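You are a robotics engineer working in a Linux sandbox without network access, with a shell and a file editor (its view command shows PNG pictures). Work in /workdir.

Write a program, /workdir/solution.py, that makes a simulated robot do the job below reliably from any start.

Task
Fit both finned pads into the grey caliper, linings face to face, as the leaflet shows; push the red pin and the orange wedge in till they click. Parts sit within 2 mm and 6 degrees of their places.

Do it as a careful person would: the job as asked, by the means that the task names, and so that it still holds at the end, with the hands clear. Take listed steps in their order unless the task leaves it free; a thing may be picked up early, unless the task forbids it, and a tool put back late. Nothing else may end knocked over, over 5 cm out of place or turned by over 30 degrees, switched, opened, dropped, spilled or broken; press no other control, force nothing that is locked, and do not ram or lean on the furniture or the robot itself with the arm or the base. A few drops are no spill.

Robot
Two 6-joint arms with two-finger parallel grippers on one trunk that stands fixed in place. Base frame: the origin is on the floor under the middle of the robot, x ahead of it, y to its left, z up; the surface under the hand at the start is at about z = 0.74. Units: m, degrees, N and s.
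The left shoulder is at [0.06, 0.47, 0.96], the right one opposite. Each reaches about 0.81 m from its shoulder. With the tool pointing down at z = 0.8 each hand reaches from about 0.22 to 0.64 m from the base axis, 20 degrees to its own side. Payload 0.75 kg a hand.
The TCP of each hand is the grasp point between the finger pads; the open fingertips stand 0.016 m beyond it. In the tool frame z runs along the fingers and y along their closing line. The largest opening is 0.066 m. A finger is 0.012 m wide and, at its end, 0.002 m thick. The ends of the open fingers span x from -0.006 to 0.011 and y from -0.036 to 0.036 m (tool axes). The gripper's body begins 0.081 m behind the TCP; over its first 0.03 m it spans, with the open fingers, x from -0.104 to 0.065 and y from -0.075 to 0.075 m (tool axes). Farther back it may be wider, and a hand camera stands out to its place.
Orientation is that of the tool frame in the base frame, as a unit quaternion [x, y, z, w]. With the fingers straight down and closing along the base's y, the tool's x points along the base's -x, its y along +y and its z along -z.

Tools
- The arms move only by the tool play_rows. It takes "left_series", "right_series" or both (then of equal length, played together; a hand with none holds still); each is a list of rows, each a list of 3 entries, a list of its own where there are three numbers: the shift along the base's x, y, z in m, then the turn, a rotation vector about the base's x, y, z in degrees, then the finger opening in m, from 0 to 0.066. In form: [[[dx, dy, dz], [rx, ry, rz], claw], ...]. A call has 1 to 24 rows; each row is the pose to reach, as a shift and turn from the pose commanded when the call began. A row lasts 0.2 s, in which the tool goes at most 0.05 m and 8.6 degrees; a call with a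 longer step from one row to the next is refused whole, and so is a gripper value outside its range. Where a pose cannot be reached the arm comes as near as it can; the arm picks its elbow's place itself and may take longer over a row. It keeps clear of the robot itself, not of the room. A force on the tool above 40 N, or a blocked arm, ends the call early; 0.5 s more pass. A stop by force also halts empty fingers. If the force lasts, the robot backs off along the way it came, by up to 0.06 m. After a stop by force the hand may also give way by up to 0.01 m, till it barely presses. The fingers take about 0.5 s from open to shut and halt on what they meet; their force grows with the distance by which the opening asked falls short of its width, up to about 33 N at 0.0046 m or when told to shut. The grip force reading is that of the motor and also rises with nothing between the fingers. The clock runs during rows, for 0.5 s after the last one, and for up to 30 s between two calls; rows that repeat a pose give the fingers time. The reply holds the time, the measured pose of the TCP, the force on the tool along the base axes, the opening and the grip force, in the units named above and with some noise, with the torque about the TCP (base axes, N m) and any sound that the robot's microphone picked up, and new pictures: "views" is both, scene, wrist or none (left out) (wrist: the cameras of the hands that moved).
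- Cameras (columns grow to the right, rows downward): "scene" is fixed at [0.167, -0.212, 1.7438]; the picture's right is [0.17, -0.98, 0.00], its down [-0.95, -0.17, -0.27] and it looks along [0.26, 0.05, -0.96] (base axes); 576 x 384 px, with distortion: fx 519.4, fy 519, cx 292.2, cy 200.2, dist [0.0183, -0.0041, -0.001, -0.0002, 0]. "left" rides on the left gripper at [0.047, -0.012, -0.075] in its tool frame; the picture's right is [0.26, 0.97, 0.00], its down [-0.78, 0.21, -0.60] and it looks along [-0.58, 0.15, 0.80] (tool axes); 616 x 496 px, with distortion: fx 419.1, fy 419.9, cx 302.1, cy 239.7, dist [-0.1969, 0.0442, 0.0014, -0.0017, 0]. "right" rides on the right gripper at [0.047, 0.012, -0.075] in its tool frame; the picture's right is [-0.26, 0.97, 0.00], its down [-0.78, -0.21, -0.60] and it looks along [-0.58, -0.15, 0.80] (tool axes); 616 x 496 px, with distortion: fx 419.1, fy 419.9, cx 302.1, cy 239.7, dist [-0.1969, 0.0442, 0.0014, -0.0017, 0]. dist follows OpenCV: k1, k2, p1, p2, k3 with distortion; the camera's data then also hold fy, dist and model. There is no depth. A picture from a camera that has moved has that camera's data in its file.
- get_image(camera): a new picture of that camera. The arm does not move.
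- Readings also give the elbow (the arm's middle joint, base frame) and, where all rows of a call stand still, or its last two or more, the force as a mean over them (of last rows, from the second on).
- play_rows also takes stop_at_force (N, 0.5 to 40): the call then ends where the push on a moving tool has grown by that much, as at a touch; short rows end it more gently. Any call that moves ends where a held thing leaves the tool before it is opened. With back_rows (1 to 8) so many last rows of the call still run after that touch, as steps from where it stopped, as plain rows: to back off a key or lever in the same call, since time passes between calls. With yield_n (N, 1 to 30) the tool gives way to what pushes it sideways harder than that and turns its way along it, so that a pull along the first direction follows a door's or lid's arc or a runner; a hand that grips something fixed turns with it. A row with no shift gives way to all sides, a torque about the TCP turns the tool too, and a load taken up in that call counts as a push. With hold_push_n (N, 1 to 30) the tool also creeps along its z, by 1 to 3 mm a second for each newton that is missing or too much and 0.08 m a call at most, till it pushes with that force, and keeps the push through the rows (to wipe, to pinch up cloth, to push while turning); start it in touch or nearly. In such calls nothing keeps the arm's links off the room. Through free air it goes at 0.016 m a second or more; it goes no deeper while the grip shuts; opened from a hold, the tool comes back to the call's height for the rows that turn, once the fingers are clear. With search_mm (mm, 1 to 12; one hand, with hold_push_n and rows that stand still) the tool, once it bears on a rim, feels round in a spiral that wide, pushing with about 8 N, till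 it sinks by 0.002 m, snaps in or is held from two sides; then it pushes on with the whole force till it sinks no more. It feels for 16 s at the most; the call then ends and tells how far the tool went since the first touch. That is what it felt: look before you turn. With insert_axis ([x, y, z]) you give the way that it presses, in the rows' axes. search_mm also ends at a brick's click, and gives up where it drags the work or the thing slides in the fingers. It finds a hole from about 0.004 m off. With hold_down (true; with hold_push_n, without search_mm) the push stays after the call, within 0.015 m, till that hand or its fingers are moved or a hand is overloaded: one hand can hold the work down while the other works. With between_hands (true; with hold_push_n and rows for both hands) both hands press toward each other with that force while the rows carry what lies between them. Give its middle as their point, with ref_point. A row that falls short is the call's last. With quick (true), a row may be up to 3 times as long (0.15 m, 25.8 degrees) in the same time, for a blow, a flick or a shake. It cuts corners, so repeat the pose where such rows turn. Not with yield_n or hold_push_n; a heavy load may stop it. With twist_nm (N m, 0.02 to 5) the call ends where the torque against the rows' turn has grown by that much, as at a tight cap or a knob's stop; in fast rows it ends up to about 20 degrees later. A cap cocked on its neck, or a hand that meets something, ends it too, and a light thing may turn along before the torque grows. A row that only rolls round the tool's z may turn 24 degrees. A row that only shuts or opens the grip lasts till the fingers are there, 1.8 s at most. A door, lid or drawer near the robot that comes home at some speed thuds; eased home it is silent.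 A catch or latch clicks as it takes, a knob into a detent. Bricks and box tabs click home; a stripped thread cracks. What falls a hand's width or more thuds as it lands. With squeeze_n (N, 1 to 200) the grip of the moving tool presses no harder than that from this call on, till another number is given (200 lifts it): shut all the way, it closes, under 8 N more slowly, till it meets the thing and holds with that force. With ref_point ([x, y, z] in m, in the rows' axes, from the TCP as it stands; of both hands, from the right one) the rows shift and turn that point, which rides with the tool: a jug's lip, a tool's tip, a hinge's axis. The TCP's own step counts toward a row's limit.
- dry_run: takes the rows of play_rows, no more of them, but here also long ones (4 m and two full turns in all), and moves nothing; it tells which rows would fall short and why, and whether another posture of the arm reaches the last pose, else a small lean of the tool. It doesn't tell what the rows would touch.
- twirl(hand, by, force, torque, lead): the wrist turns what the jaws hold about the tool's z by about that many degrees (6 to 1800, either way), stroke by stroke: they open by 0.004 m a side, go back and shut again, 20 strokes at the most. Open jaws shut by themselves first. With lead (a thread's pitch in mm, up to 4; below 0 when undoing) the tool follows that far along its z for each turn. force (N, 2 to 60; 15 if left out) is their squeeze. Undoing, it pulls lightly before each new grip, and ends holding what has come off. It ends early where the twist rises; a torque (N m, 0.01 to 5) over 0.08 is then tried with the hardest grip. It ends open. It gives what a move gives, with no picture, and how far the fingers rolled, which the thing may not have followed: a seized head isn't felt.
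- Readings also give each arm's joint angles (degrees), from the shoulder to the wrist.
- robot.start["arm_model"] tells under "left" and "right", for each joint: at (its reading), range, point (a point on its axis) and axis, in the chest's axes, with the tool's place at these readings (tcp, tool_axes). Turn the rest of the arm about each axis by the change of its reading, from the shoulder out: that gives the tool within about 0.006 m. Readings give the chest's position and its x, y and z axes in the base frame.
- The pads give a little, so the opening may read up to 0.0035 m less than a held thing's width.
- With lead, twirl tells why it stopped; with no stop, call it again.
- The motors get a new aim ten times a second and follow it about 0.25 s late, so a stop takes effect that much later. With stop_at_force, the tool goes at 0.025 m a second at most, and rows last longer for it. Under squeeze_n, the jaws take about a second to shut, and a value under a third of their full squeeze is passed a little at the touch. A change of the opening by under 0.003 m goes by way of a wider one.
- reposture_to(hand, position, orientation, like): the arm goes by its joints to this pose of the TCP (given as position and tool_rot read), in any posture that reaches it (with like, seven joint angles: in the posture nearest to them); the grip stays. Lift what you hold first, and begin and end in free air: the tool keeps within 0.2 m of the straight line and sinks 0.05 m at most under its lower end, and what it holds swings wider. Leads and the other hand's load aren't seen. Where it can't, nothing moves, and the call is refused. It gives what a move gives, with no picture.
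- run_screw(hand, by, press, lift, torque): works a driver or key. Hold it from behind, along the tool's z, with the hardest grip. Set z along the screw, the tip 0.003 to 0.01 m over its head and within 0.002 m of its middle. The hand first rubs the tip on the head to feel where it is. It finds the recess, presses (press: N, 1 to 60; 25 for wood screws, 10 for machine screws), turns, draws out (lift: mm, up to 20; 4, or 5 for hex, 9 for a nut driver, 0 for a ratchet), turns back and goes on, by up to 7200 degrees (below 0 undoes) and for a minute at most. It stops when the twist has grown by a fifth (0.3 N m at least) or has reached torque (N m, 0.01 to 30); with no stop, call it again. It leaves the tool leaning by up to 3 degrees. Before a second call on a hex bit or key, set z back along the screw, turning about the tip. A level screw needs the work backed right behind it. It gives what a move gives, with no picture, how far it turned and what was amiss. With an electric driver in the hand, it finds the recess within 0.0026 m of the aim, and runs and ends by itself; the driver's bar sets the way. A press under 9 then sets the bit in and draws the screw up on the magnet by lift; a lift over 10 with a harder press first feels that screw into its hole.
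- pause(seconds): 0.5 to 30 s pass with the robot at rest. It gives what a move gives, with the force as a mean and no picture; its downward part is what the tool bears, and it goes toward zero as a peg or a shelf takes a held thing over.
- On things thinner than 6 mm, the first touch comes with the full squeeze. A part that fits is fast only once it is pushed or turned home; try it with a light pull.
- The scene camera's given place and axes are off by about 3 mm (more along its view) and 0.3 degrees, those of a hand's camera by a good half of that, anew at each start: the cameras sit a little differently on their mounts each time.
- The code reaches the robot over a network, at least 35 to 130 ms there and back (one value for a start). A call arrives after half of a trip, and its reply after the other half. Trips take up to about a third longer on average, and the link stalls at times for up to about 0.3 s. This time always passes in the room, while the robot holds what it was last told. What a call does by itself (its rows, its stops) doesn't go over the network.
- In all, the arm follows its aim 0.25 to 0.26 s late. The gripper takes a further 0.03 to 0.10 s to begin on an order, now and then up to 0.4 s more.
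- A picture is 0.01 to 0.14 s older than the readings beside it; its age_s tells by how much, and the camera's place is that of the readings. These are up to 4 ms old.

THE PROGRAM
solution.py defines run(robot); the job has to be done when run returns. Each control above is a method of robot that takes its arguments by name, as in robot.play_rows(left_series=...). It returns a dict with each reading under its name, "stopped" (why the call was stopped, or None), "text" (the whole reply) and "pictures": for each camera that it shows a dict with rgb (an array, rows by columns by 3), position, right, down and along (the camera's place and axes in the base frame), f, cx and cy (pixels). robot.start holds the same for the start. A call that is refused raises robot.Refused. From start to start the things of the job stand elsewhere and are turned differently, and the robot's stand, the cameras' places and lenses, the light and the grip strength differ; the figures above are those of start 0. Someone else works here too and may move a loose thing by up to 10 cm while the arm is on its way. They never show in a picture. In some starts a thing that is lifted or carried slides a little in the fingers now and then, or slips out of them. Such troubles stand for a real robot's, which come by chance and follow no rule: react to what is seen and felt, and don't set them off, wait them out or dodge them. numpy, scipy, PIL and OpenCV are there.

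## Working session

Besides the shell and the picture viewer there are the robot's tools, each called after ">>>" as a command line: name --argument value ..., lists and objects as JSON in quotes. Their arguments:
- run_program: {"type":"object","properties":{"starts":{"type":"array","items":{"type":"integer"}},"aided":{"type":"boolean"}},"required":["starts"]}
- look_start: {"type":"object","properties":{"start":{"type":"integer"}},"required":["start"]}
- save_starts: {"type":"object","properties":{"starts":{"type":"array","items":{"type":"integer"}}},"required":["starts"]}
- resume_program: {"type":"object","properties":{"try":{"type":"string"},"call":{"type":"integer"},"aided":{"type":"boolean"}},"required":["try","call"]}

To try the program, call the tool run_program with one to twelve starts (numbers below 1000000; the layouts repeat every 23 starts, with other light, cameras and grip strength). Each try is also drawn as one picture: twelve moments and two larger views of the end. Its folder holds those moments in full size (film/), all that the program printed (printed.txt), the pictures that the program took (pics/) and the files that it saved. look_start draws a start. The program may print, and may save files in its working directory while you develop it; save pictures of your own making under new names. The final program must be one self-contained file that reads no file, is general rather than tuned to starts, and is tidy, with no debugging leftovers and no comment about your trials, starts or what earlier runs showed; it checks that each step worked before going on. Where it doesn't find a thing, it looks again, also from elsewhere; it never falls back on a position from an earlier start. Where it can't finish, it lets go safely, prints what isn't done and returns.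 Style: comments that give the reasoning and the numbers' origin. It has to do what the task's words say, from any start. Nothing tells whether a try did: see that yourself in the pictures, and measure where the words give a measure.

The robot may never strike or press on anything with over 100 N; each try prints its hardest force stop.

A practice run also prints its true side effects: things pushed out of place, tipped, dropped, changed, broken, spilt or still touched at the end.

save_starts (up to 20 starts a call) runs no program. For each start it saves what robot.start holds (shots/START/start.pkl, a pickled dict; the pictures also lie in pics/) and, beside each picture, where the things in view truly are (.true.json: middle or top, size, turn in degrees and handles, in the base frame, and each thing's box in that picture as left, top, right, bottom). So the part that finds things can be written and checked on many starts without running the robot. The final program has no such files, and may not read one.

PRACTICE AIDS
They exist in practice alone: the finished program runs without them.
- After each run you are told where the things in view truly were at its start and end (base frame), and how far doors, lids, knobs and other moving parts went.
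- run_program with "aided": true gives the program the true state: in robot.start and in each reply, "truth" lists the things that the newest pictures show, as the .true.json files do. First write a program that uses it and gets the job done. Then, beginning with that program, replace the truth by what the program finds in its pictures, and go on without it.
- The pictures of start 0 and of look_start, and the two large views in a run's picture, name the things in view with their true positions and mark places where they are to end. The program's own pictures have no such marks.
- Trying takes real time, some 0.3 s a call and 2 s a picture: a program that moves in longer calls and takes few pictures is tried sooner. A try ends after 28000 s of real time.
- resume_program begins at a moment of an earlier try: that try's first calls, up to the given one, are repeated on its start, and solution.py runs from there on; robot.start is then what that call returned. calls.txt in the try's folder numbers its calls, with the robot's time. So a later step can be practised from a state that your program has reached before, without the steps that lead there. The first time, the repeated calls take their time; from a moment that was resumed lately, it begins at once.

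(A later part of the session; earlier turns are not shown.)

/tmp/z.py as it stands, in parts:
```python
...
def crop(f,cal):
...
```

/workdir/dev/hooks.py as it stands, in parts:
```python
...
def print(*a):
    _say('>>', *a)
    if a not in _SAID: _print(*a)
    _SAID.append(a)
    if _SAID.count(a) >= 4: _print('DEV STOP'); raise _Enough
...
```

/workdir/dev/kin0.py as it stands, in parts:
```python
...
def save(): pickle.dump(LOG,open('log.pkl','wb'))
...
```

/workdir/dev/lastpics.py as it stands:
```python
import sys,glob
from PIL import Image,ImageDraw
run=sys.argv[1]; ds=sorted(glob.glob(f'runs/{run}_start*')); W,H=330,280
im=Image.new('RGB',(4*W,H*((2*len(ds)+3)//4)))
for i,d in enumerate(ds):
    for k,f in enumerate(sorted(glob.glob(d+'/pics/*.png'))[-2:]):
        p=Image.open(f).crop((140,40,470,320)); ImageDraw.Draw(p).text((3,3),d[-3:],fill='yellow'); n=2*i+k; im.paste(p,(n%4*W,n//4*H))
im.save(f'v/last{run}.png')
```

View /workdir/v/last050.png

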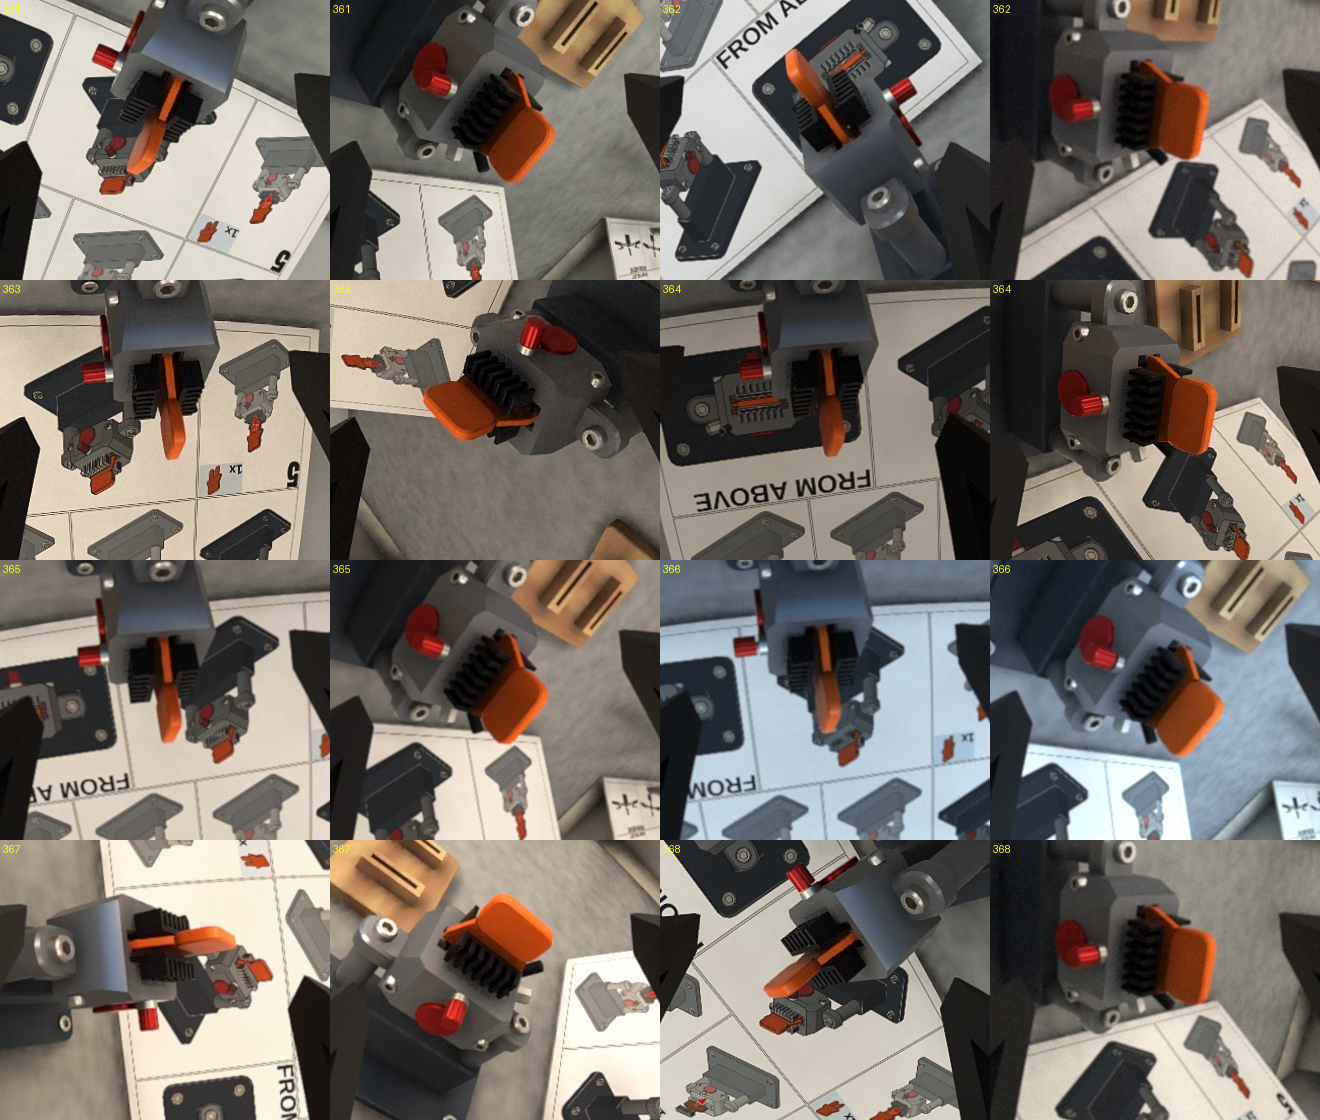

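>>> run_program --starts '[345,346,347,348,349,350,351,352]'

```text
start 345: the program ran to its end; ended at 631 s after 264 calls; force stops 0; side effects: none; picture: runs/051_start345/film.png
truly, at the start (base frame, m): finned pad middle [0.412, -0.123, 0.743], turned -56.0 degrees; finned pad middle [0.401, -0.014, 0.749], turned 179.0 degrees; pad pin middle [0.407, -0.224, 0.766], turned -5.0 degrees; transport wedge middle [0.471, -0.252, 0.779], turned -109.0 degrees; pad board middle [0.342, -0.01, 0.752], turned -91.0 degrees; bar end stopper middle [0.4, 0.292, 0.768], turned -90.0 degrees; chain box middle [0.375, -0.38, 0.754], turned -2.0 degrees; pin board middle [0.439, -0.239, 0.754], turned -109.0 degrees; address label middle [0.54, -0.44, 0.815], turned -90.0 degrees; cleat box middle [0.36, -0.46, 0.753], turned 3.0 degrees; lock collar middle [0.4, 0.353, 0.772], turned 2.0 degrees; brake leaflet middle [0.689, -0.052, 0.873], turned -95.0 degrees; label feeder middle [0.566, -0.44, 0.777], turned -90.0 degrees; sealant bottle middle [0.335, -0.535, 0.777], turned -90.0 degrees; rim tape roll middle [0.42, -0.535, 0.753], turned -90.0 degrees; right grip rest middle [0.4, 0.41, 0.756], turned -90.0 degrees
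truly, at the end (base frame, m): finned pad middle [0.5, -0.063, 0.835], turned 90.0 degrees; finned pad middle [0.5, -0.077, 0.834], turned -90.0 degrees; pad pin middle [0.5, -0.077, 0.836], turned 0.0 degrees; transport wedge middle [0.5, -0.07, 0.847], turned -89.0 degrees; lock collar middle [0.4, 0.353, 0.772], turned 2.0 degrees; bar end stopper middle [0.4, 0.292, 0.768], turned -90.0 degrees; chain box middle [0.375, -0.38, 0.754], turned -2.0 degrees; flanged grip middle [0.4, 0.447, 0.772], turned -3.0 degrees; cleat box middle [0.36, -0.46, 0.753], turned 3.0 degrees; right grip rest middle [0.4, 0.41, 0.756], turned -90.0 degrees; sealant bottle middle [0.335, -0.535, 0.777], turned -90.0 degrees; pin board middle [0.439, -0.239, 0.754], turned -109.0 degrees; address label middle [0.54, -0.44, 0.815], turned -90.0 degrees; rim tape roll middle [0.42, -0.535, 0.753], turned -90.0 degrees; label feeder middle [0.566, -0.44, 0.777], turned -90.0 degrees; pad board middle [0.342, -0.01, 0.752], turned -91.0 degrees
truly, parts that move: shipping carton left bottom flap turns from 90 (shut) to 0 (open) degrees: 0 at the start, 0 to 0 on the way, 0 at the end
Both pads, the pin and the wedge are fitted.

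start 346: the program ran to its end; ended at 547 s after 239 calls; force stops 0; side effects: none; picture: runs/051_start346/film.png
truly, at the start (base frame, m): finned pad middle [0.497, 0.204, 0.743], turned 157.0 degrees; finned pad middle [0.359, 0.049, 0.743], turned 180.0 degrees; pad pin middle [0.293, -0.063, 0.766], turned 22.0 degrees; transport wedge middle [0.363, -0.058, 0.779], turned -82.0 degrees; pin board middle [0.328, -0.062, 0.754], turned -82.0 degrees; chain box middle [0.325, -0.23, 0.754], turned -2.0 degrees; address label middle [0.49, -0.29, 0.815], turned -90.0 degrees; cleat box middle [0.31, -0.31, 0.753], turned 3.0 degrees; label feeder middle [0.516, -0.29, 0.777], turned -90.0 degrees; pad board middle [0.313, 0.12, 0.752], turned -120.0 degrees; sealant bottle middle [0.285, -0.385, 0.777], turned -90.0 degrees; rim tape roll middle [0.37, -0.385, 0.753], turned -90.0 degrees; bar end stopper middle [0.35, 0.442, 0.768], turned -90.0 degrees; brake leaflet middle [0.662, 0.183, 0.873], turned -91.0 degrees
truly, at the end (base frame, m): finned pad middle [0.45, 0.073, 0.834], turned -90.0 degrees; finned pad middle [0.45, 0.087, 0.834], turned 90.0 degrees; pad pin middle [0.45, 0.073, 0.837], turned -167.0 degrees; transport wedge middle [0.45, 0.08, 0.847], turned -91.0 degrees; sealant bottle middle [0.285, -0.385, 0.777], turned -90.0 degrees; cleat box middle [0.31, -0.31, 0.753], turned 3.0 degrees; rim tape roll middle [0.37, -0.385, 0.753], turned -90.0 degrees; address label middle [0.49, -0.29, 0.815], turned -90.0 degrees; chain box middle [0.325, -0.23, 0.754], turned -2.0 degrees; label feeder middle [0.516, -0.29, 0.777], turned -90.0 degrees; shipping carton left bottom flap middle [0.328, -0.535, 0.748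], turned to 0.0 degrees (shut 90.0, open 0.0); pad board middle [0.313, 0.12, 0.752], turned -120.0 degrees; shipping carton left wall middle [0.415, -0.535, 0.748], turned to 2.0 degrees (shut 90.0, open 0.0); right grip rest middle [0.35, 0.56, 0.756], turned -90.0 degrees; shipping carton front bottom flap middle [0.324, -0.565, 0.742], turned to 0.0 degrees (shut 90.0, open 0.0); shipping carton middle [0.415, -0.565, 0.742], turned -90.0 degrees
truly, parts that move: shipping carton left bottom flap turns from 90 (shut) to 0 (open) degrees: 0 at the start, 0 to 0 on the way, 0 at the end; shipping carton left wall turns from 90 (shut) to 0 (open) degrees: 2 at the start, 2 to 2 on the way, 2 at the end; shipping carton front bottom flap turns from 90 (shut) to 0 (open) degrees: 0 at the start, 0 to 0 on the way, 0 at the end
Both pads, the pin and the wedge are fitted.

start 347: the program ran to its end; ended at 590 s after 239 calls; force stops 0; side effects: none; picture: runs/051_start347/film.png
truly, at the start (base frame, m): finned pad middle [0.312, 0.078, 0.743], turned -24.0 degrees; finned pad middle [0.401, 0.208, 0.751], turned -118.0 degrees; pad pin middle [0.389, -0.174, 0.766], turned -22.0 degrees; transport wedge middle [0.443, -0.219, 0.779], turned -126.0 degrees; pin board middle [0.416, -0.198, 0.754], turned -126.0 degrees; pad board middle [0.39, 0.14, 0.752], turned -81.0 degrees; chain box middle [0.325, -0.33, 0.754], turned -2.0 degrees; address label middle [0.49, -0.39, 0.815], turned -90.0 degrees; bar end stopper middle [0.35, 0.342, 0.768], turned -90.0 degrees; cleat box middle [0.31, -0.41, 0.753], turned 3.0 degrees; label feeder middle [0.516, -0.39, 0.777], turned -90.0 degrees; lock collar middle [0.35, 0.404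, 0.772], turned 2.0 degrees; brake leaflet middle [0.66, 0.051, 0.873], turned -83.0 degrees; sealant bottle middle [0.285, -0.485, 0.777], turned -90.0 degrees; rim tape roll middle [0.37, -0.485, 0.753], turned -90.0 degrees
truly, at the end (base frame, m): finned pad middle [0.45, -0.027, 0.834], turned -90.0 degrees; finned pad middle [0.45, -0.013, 0.835], turned 90.0 degrees; pad pin middle [0.45, -0.028, 0.837], turned -1.0 degrees; transport wedge middle [0.45, -0.02, 0.847], turned -90.0 degrees; bar end stopper middle [0.35, 0.342, 0.768], turned -90.0 degrees; lock collar middle [0.35, 0.404, 0.772], turned 2.0 degrees; chain box middle [0.325, -0.33, 0.754], turned -2.0 degrees; cleat box middle [0.31, -0.41, 0.753], turned 3.0 degrees; address label middle [0.49, -0.39, 0.815], turned -90.0 degrees; sealant bottle middle [0.285, -0.485, 0.777], turned -90.0 degrees; flanged grip middle [0.35, 0.497, 0.772], turned -3.0 degrees; right grip rest middle [0.35, 0.46, 0.756], turned -90.0 degrees; rim tape roll middle [0.37, -0.485, 0.753], turned -90.0 degrees; pin board middle [0.414, -0.197, 0.754], turned -126.0 degrees; label feeder middle [0.516, -0.39, 0.777], turned -90.0 degrees; pad board middle [0.389, 0.141, 0.752], turned -80.0 degrees
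truly, parts that move: shipping carton left bottom flap turns from 90 (shut) to 0 (open) degrees: 0 at the start, 0 to 0 on the way, 0 at the end; shipping carton left wall turns from 90 (shut) to 0 (open) degrees: 2 at the start, 2 to 2 on the way, 2 at the end; shipping carton front bottom flap turns from 90 (shut) to 0 (open) degrees: 0 at the start, 0 to 0 on the way, 0 at the end; shipping carton left top flap turns from 90 (shut) to 0 (open) degrees: 0 at the start, 0 to 0 on the way, 0 at the end
Both pads, the pin and the wedge are fitted.

start 348: the program ran to its end; ended at 592 s after 268 calls; force stops 0; side effects: none; picture: runs/051_start348/film.png
truly, at the start (base frame, m): finned pad middle [0.382, 0.002, 0.743], turned -125.0 degrees; finned pad middle [0.423, 0.094, 0.743], turned 121.0 degrees; pad pin middle [0.332, -0.153, 0.766], turned -2.0 degrees; transport wedge middle [0.398, -0.177, 0.779], turned -106.0 degrees; pad board middle [0.361, 0.08, 0.752], turned -70.0 degrees; bar end stopper middle [0.35, 0.292, 0.768], turned -90.0 degrees; lock collar middle [0.35, 0.353, 0.772], turned 2.0 degrees; pin board middle [0.364, -0.166, 0.754], turned -106.0 degrees; brake leaflet middle [0.645, 0.013, 0.873], turned -98.0 degrees; chain box middle [0.325, -0.38, 0.754], turned -2.0 degrees; right grip rest middle [0.35, 0.41, 0.756], turned -90.0 degrees; flanged grip middle [0.35, 0.447, 0.772], turned -3.0 degrees; address label middle [0.49, -0.44, 0.815], turned -90.0 degrees; cleat box middle [0.31, -0.46, 0.753], turned 3.0 degrees
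truly, at the end (base frame, m): finned pad middle [0.45, -0.077, 0.834], turned -90.0 degrees; finned pad middle [0.45, -0.063, 0.835], turned 90.0 degrees; pad pin middle [0.45, -0.078, 0.836], turned 0.0 degrees; transport wedge middle [0.45, -0.07, 0.847], turned -90.0 degrees; lock collar middle [0.35, 0.353, 0.772], turned 2.0 degrees; bar end stopper middle [0.35, 0.292, 0.768], turned -90.0 degrees; chain box middle [0.325, -0.38, 0.754], turned -2.0 degrees; flanged grip middle [0.35, 0.447, 0.772], turned -3.0 degrees; right grip rest middle [0.35, 0.41, 0.756], turned -90.0 degrees; cleat box middle [0.31, -0.46, 0.753], turned 3.0 degrees; address label middle [0.49, -0.44, 0.815], turned -90.0 degrees; sealant bottle middle [0.285, -0.535, 0.777], turned -90.0 degrees; pin board middle [0.364, -0.166, 0.754], turned -106.0 degrees; rim tape roll middle [0.37, -0.535, 0.753], turned -90.0 degrees; label feeder middle [0.516, -0.44, 0.777], turned -90.0 degrees; pad board middle [0.361, 0.08, 0.752], turned -70.0 degrees
truly, parts that move: shipping carton left bottom flap turns from 90 (shut) to 0 (open) degrees: 0 at the start, 0 to 0 on the way, 0 at the end
Both pads, the pin and the wedge are fitted.

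start 349: the program ran to its end; ended at 642 s after 268 calls; force stops 0; side effects: none; picture: runs/051_start349/film.png
truly, at the start (base frame, m): finned pad middle [0.42, -0.005, 0.749], turned 92.0 degrees; finned pad middle [0.321, 0.258, 0.743], turned 164.0 degrees; pad pin middle [0.388, -0.111, 0.766], turned 24.0 degrees; transport wedge middle [0.458, -0.103, 0.779], turned -80.0 degrees; pad board middle [0.4, 0.165, 0.752], turned -90.0 degrees; chain box middle [0.325, -0.28, 0.754], turned -2.0 degrees; pin board middle [0.424, -0.109, 0.754], turned -80.0 degrees; cleat box middle [0.31, -0.36, 0.753], turned 3.0 degrees; address label middle [0.49, -0.34, 0.815], turned -90.0 degrees; bar end stopper middle [0.35, 0.392, 0.768], turned -90.0 degrees; sealant bottle middle [0.285, -0.435, 0.777], turned -90.0 degrees
truly, at the end (base frame, m): finned pad middle [0.45, 0.037, 0.834], turned 91.0 degrees; finned pad middle [0.45, 0.023, 0.834], turned -90.0 degrees; pad pin middle [0.45, 0.022, 0.837], turned -1.0 degrees; transport wedge middle [0.45, 0.03, 0.847], turned -89.0 degrees; bar end stopper middle [0.35, 0.392, 0.768], turned -90.0 degrees; sealant bottle middle [0.285, -0.435, 0.777], turned -90.0 degrees; cleat box middle [0.31, -0.36, 0.753], turned 3.0 degrees; address label middle [0.49, -0.34, 0.815], turned -90.0 degrees; chain box middle [0.325, -0.28, 0.754], turned -2.0 degrees; lock collar middle [0.35, 0.453, 0.772], turned 2.0 degrees; rim tape roll middle [0.37, -0.435, 0.753], turned -90.0 degrees; label feeder middle [0.516, -0.34, 0.777], turned -90.0 degrees; right grip rest middle [0.35, 0.51, 0.756], turned -90.0 degrees; flanged grip middle [0.35, 0.547, 0.772], turned -3.0 degrees; pad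 board middle [0.4, 0.165, 0.752], turned -90.0 degrees; shipping carton left bottom flap middle [0.328, -0.585, 0.748], turned to 0.0 degrees (shut 90.0, open 0.0)
truly, parts that move: shipping carton left bottom flap turns from 90 (shut) to 0 (open) degrees: 0 at the start, 0 to 0 on the way, 0 at the end; shipping carton left wall turns from 90 (shut) to 0 (open) degrees: 2 at the start, 2 to 2 on the way, 2 at the end; shipping carton front bottom flap turns from 90 (shut) to 0 (open) degrees: 0 at the start, 0 to 0 on the way, 0 at the end
Trouble: there is no room for the fingers at the pad.
Both pads, the pin and the wedge are fitted.

start 350: the program ran to its end; ended at 572 s after 250 calls; force stops 0; side effects: none; picture: runs/051_start350/film.png
truly, at the start (base frame, m): finned pad middle [0.328, 0.058, 0.743], turned 118.0 degrees; finned pad middle [0.509, 0.05, 0.743], turned -51.0 degrees; pad pin middle [0.367, -0.245, 0.766], turned 4.0 degrees; transport wedge middle [0.435, -0.262, 0.779], turned -100.0 degrees; pad board middle [0.4, 0.065, 0.752], turned -90.0 degrees; address label middle [0.49, -0.44, 0.815], turned -90.0 degrees; pin board middle [0.401, -0.255, 0.754], turned -100.0 degrees; bar end stopper middle [0.35, 0.292, 0.768], turned -90.0 degrees; label feeder middle [0.516, -0.44, 0.777], turned -90.0 degrees; chain box middle [0.325, -0.38, 0.754], turned -2.0 degrees; cleat box middle [0.31, -0.46, 0.753], turned 3.0 degrees; lock collar middle [0.35, 0.353, 0.772], turned 2.0 degrees; rim tape roll middle [0.37, -0.535, 0.753], turned -90.0 degrees; sealant bottle middle [0.285, -0.535, 0.777], turned -90.0 degrees; brake leaflet middle [0.651, -0.076, 0.873], turned -96.0 degrees; right grip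 rest middle [0.35, 0.41, 0.756], turned -90.0 degrees
truly, at the end (base frame, m): finned pad middle [0.45, -0.077, 0.834], turned -90.0 degrees; finned pad middle [0.45, -0.063, 0.835], turned 90.0 degrees; pad pin middle [0.45, -0.077, 0.836], turned 0.0 degrees; transport wedge middle [0.45, -0.07, 0.847], turned 91.0 degrees; lock collar middle [0.35, 0.353, 0.772], turned 2.0 degrees; bar end stopper middle [0.35, 0.292, 0.768], turned -90.0 degrees; chain box middle [0.325, -0.38, 0.754], turned -2.0 degrees; flanged grip middle [0.35, 0.447, 0.772], turned -3.0 degrees; right grip rest middle [0.35, 0.41, 0.756], turned -90.0 degrees; cleat box middle [0.31, -0.46, 0.753], turned 3.0 degrees; address label middle [0.49, -0.44, 0.815], turned -90.0 degrees; pin board middle [0.4, -0.255, 0.754], turned -100.0 degrees; sealant bottle middle [0.285, -0.535, 0.777], turned -90.0 degrees; rim tape roll middle [0.37, -0.535, 0.753], turned -90.0 degrees; label feeder middle [0.516, -0.44, 0.777], turned -90.0 degrees; pad board middle [0.4, 0.065, 0.752], turned -90.0 degrees
truly, parts that move: shipping carton left bottom flap turns from 90 (shut) to 0 (open) degrees: 0 at the start, 0 to 0 on the way, 0 at the end
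Both pads, the pin and the wedge are fitted.

start 351: the program ran to its end; ended at 636 s after 270 calls; force stops 0; side effects: none; picture: runs/051_start351/film.png
truly, at the start (base frame, m): finned pad middle [0.456, 0.273, 0.743], turned 125.0 degrees; finned pad middle [0.293, -0.039, 0.743], turned -173.0 degrees; pad pin middle [0.393, -0.069, 0.766], turned 10.0 degrees; transport wedge middle [0.463, -0.077, 0.779], turned -93.0 degrees; pad board middle [0.4, 0.215, 0.752], turned -90.0 degrees; bar end stopper middle [0.35, 0.442, 0.768], turned -90.0 degrees; brake leaflet middle [0.661, 0.12, 0.873], turned -96.0 degrees; chain box middle [0.325, -0.23, 0.754], turned -2.0 degrees; lock collar middle [0.35, 0.504, 0.772], turned 2.0 degrees; pin board middle [0.428, -0.074, 0.754], turned -93.0 degrees; address label middle [0.49, -0.29, 0.815], turned -90.0 degrees; cleat box middle [0.31, -0.31, 0.753], turned 3.0 degrees; right grip rest middle [0.35, 0.56, 0.756], turned -90.0 degrees; sealant bottle middle [0.285, -0.385, 0.777], turned -90.0 degrees; label feeder middle [0.516, -0.29, 0.777], turned -90.0 degrees; flanged grip middle [0.35, 0.597, 0.772], turned -3.0 degrees
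truly, at the end (base frame, m): finned pad middle [0.45, 0.087, 0.834], turned 90.0 degrees; finned pad middle [0.45, 0.073, 0.834], turned -90.0 degrees; pad pin middle [0.45, 0.073, 0.837], turned 0.0 degrees; transport wedge middle [0.45, 0.08, 0.847], turned 91.0 degrees; sealant bottle middle [0.285, -0.385, 0.777], turned -90.0 degrees; cleat box middle [0.31, -0.31, 0.753], turned 3.0 degrees; rim tape roll middle [0.37, -0.385, 0.753], turned -90.0 degrees; address label middle [0.49, -0.29, 0.815], turned -90.0 degrees; chain box middle [0.325, -0.23, 0.754], turned -2.0 degrees; lock collar middle [0.35, 0.504, 0.772], turned 2.0 degrees; pad board middle [0.4, 0.215, 0.752], turned -90.0 degrees; label feeder middle [0.516, -0.29, 0.777], turned -90.0 degrees; shipping carton left bottom flap middle [0.328, -0.535, 0.748], turned to 0.0 degrees (shut 90.0, open 0.0); shipping carton left wall middle [0.415, -0.535, 0.748], turned to 2.0 degrees (shut 90.0, open 0.0); right grip rest middle [0.35, 0.56, 0.756], turned -90.0 degrees; shipping carton front bottom flap middle [0.324, -0.565, 0.742], turned to 0.0 degrees (shut 90.0, open 0.0)
truly, parts that move: shipping carton left bottom flap turns from 90 (shut) to 0 (open) degrees: 0 at the start, 0 to 0 on the way, 0 at the end; shipping carton left wall turns from 90 (shut) to 0 (open) degrees: 2 at the start, 2 to 2 on the way, 2 at the end; shipping carton front bottom flap turns from 90 (shut) to 0 (open) degrees: 0 at the start, 0 to 0 on the way, 0 at the end; shipping carton left top flap turns from 90 (shut) to 0 (open) degrees: 0 at the start, 0 to 0 on the way, 0 at the end
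Both pads, the pin and the wedge are fitted.

start 352: the program ran to its end; ended at 648 s after 284 calls; force stops 0; side effects: none; picture: runs/051_start352/film.png
truly, at the start (base frame, m): finned pad middle [0.398, 0.163, 0.743], turned 69.0 degrees; finned pad middle [0.298, -0.014, 0.743], turned 175.0 degrees; pad pin middle [0.268, -0.139, 0.766], turned 32.0 degrees; transport wedge middle [0.335, -0.121, 0.779], turned -71.0 degrees; address label middle [0.49, -0.44, 0.815], turned -90.0 degrees; chain box middle [0.325, -0.38, 0.754], turned -2.0 degrees; pad board middle [0.4, 0.065, 0.752], turned -90.0 degrees; pin board middle [0.302, -0.131, 0.754], turned -71.0 degrees; label feeder middle [0.516, -0.44, 0.777], turned -90.0 degrees; bar end stopper middle [0.35, 0.292, 0.768], turned -90.0 degrees; cleat box middle [0.31, -0.46, 0.753], turned 3.0 degrees; lock collar middle [0.35, 0.353, 0.772], turned 2.0 degrees; brake leaflet middle [0.639, -0.014, 0.873], turned -87.0 degrees; rim tape roll middle [0.37, -0.535, 0.753], turned -90.0 degrees; sealant bottle middle [0.285, -0.535, 0.777], turned -90.0 degrees; right grip rest middle [0.35, 0.41, 0.756], turned -90.0 degrees
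truly, at the end (base frame, m): finned pad middle [0.45, -0.063, 0.834], turned 90.0 degrees; finned pad middle [0.45, -0.077, 0.834], turned -90.0 degrees; pad pin middle [0.45, -0.077, 0.836], turned 0.0 degrees; transport wedge middle [0.45, -0.07, 0.847], turned 91.0 degrees; lock collar middle [0.35, 0.353, 0.772], turned 2.0 degrees; bar end stopper middle [0.35, 0.292, 0.768], turned -90.0 degrees; flanged grip middle [0.35, 0.447, 0.772], turned -3.0 degrees; chain box middle [0.325, -0.38, 0.754], turned -2.0 degrees; right grip rest middle [0.35, 0.41, 0.756], turned -90.0 degrees; cleat box middle [0.31, -0.46, 0.753], turned 3.0 degrees; address label middle [0.49, -0.44, 0.815], turned -90.0 degrees; sealant bottle middle [0.285, -0.535, 0.777], turned -90.0 degrees; rim tape roll middle [0.37, -0.535, 0.753], turned -90.0 degrees; pin board middle [0.302, -0.131, 0.754], turned -71.0 degrees; label feeder middle [0.516, -0.44, 0.777], turned -90.0 degrees; pad board middle [0.4, 0.065, 0.752], turned -90.0 degrees
truly, parts that move: shipping carton left bottom flap turns from 90 (shut) to 0 (open) degrees: 0 at the start, 0 to 0 on the way, 0 at the end
Trouble: the left arm does not reach [280.  -8. 770.].
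Both pads, the pin and the wedge are fitted.
```

```bash
cd /workdir && python3 dev/lastpics.py 051 && python3 - <<'EOF'
import glob
from PIL import Image
fs=sorted(glob.glob('runs/051_start346/pics/*.png')); print(len(fs),[f.split('/')[-1] for f in fs[-22:]])
import numpy as np,cv2
ims=[]
for f in fs[-20:]:
    a=np.array(Image.open(f).convert('RGB')).astype(int)
    ims.append(Image.open(f).convert('RGB').crop((130,30,490,330)))
im=Image.new('RGB',(360*5,300*4))
for i,p in enumerate(ims): im.paste(p,(i%5*360,i//5*300))
im.save('v/p346.png')
EOF
```

```text
71 ['174_right.png', '176_right.png', '178_left.png', '180_right.png', '181_left.png', '187_left.png', '206_left.png', '209_right.png', '226_left.png', '229_right.png', '231_right.png', '234_left.png', '237_left.png', '240_left.png', '248_left.png', '250_left.png', '253_right.png', '255_left.png', '256_right.png', '259_right.png', '274_right.png', '276_right.png']
```

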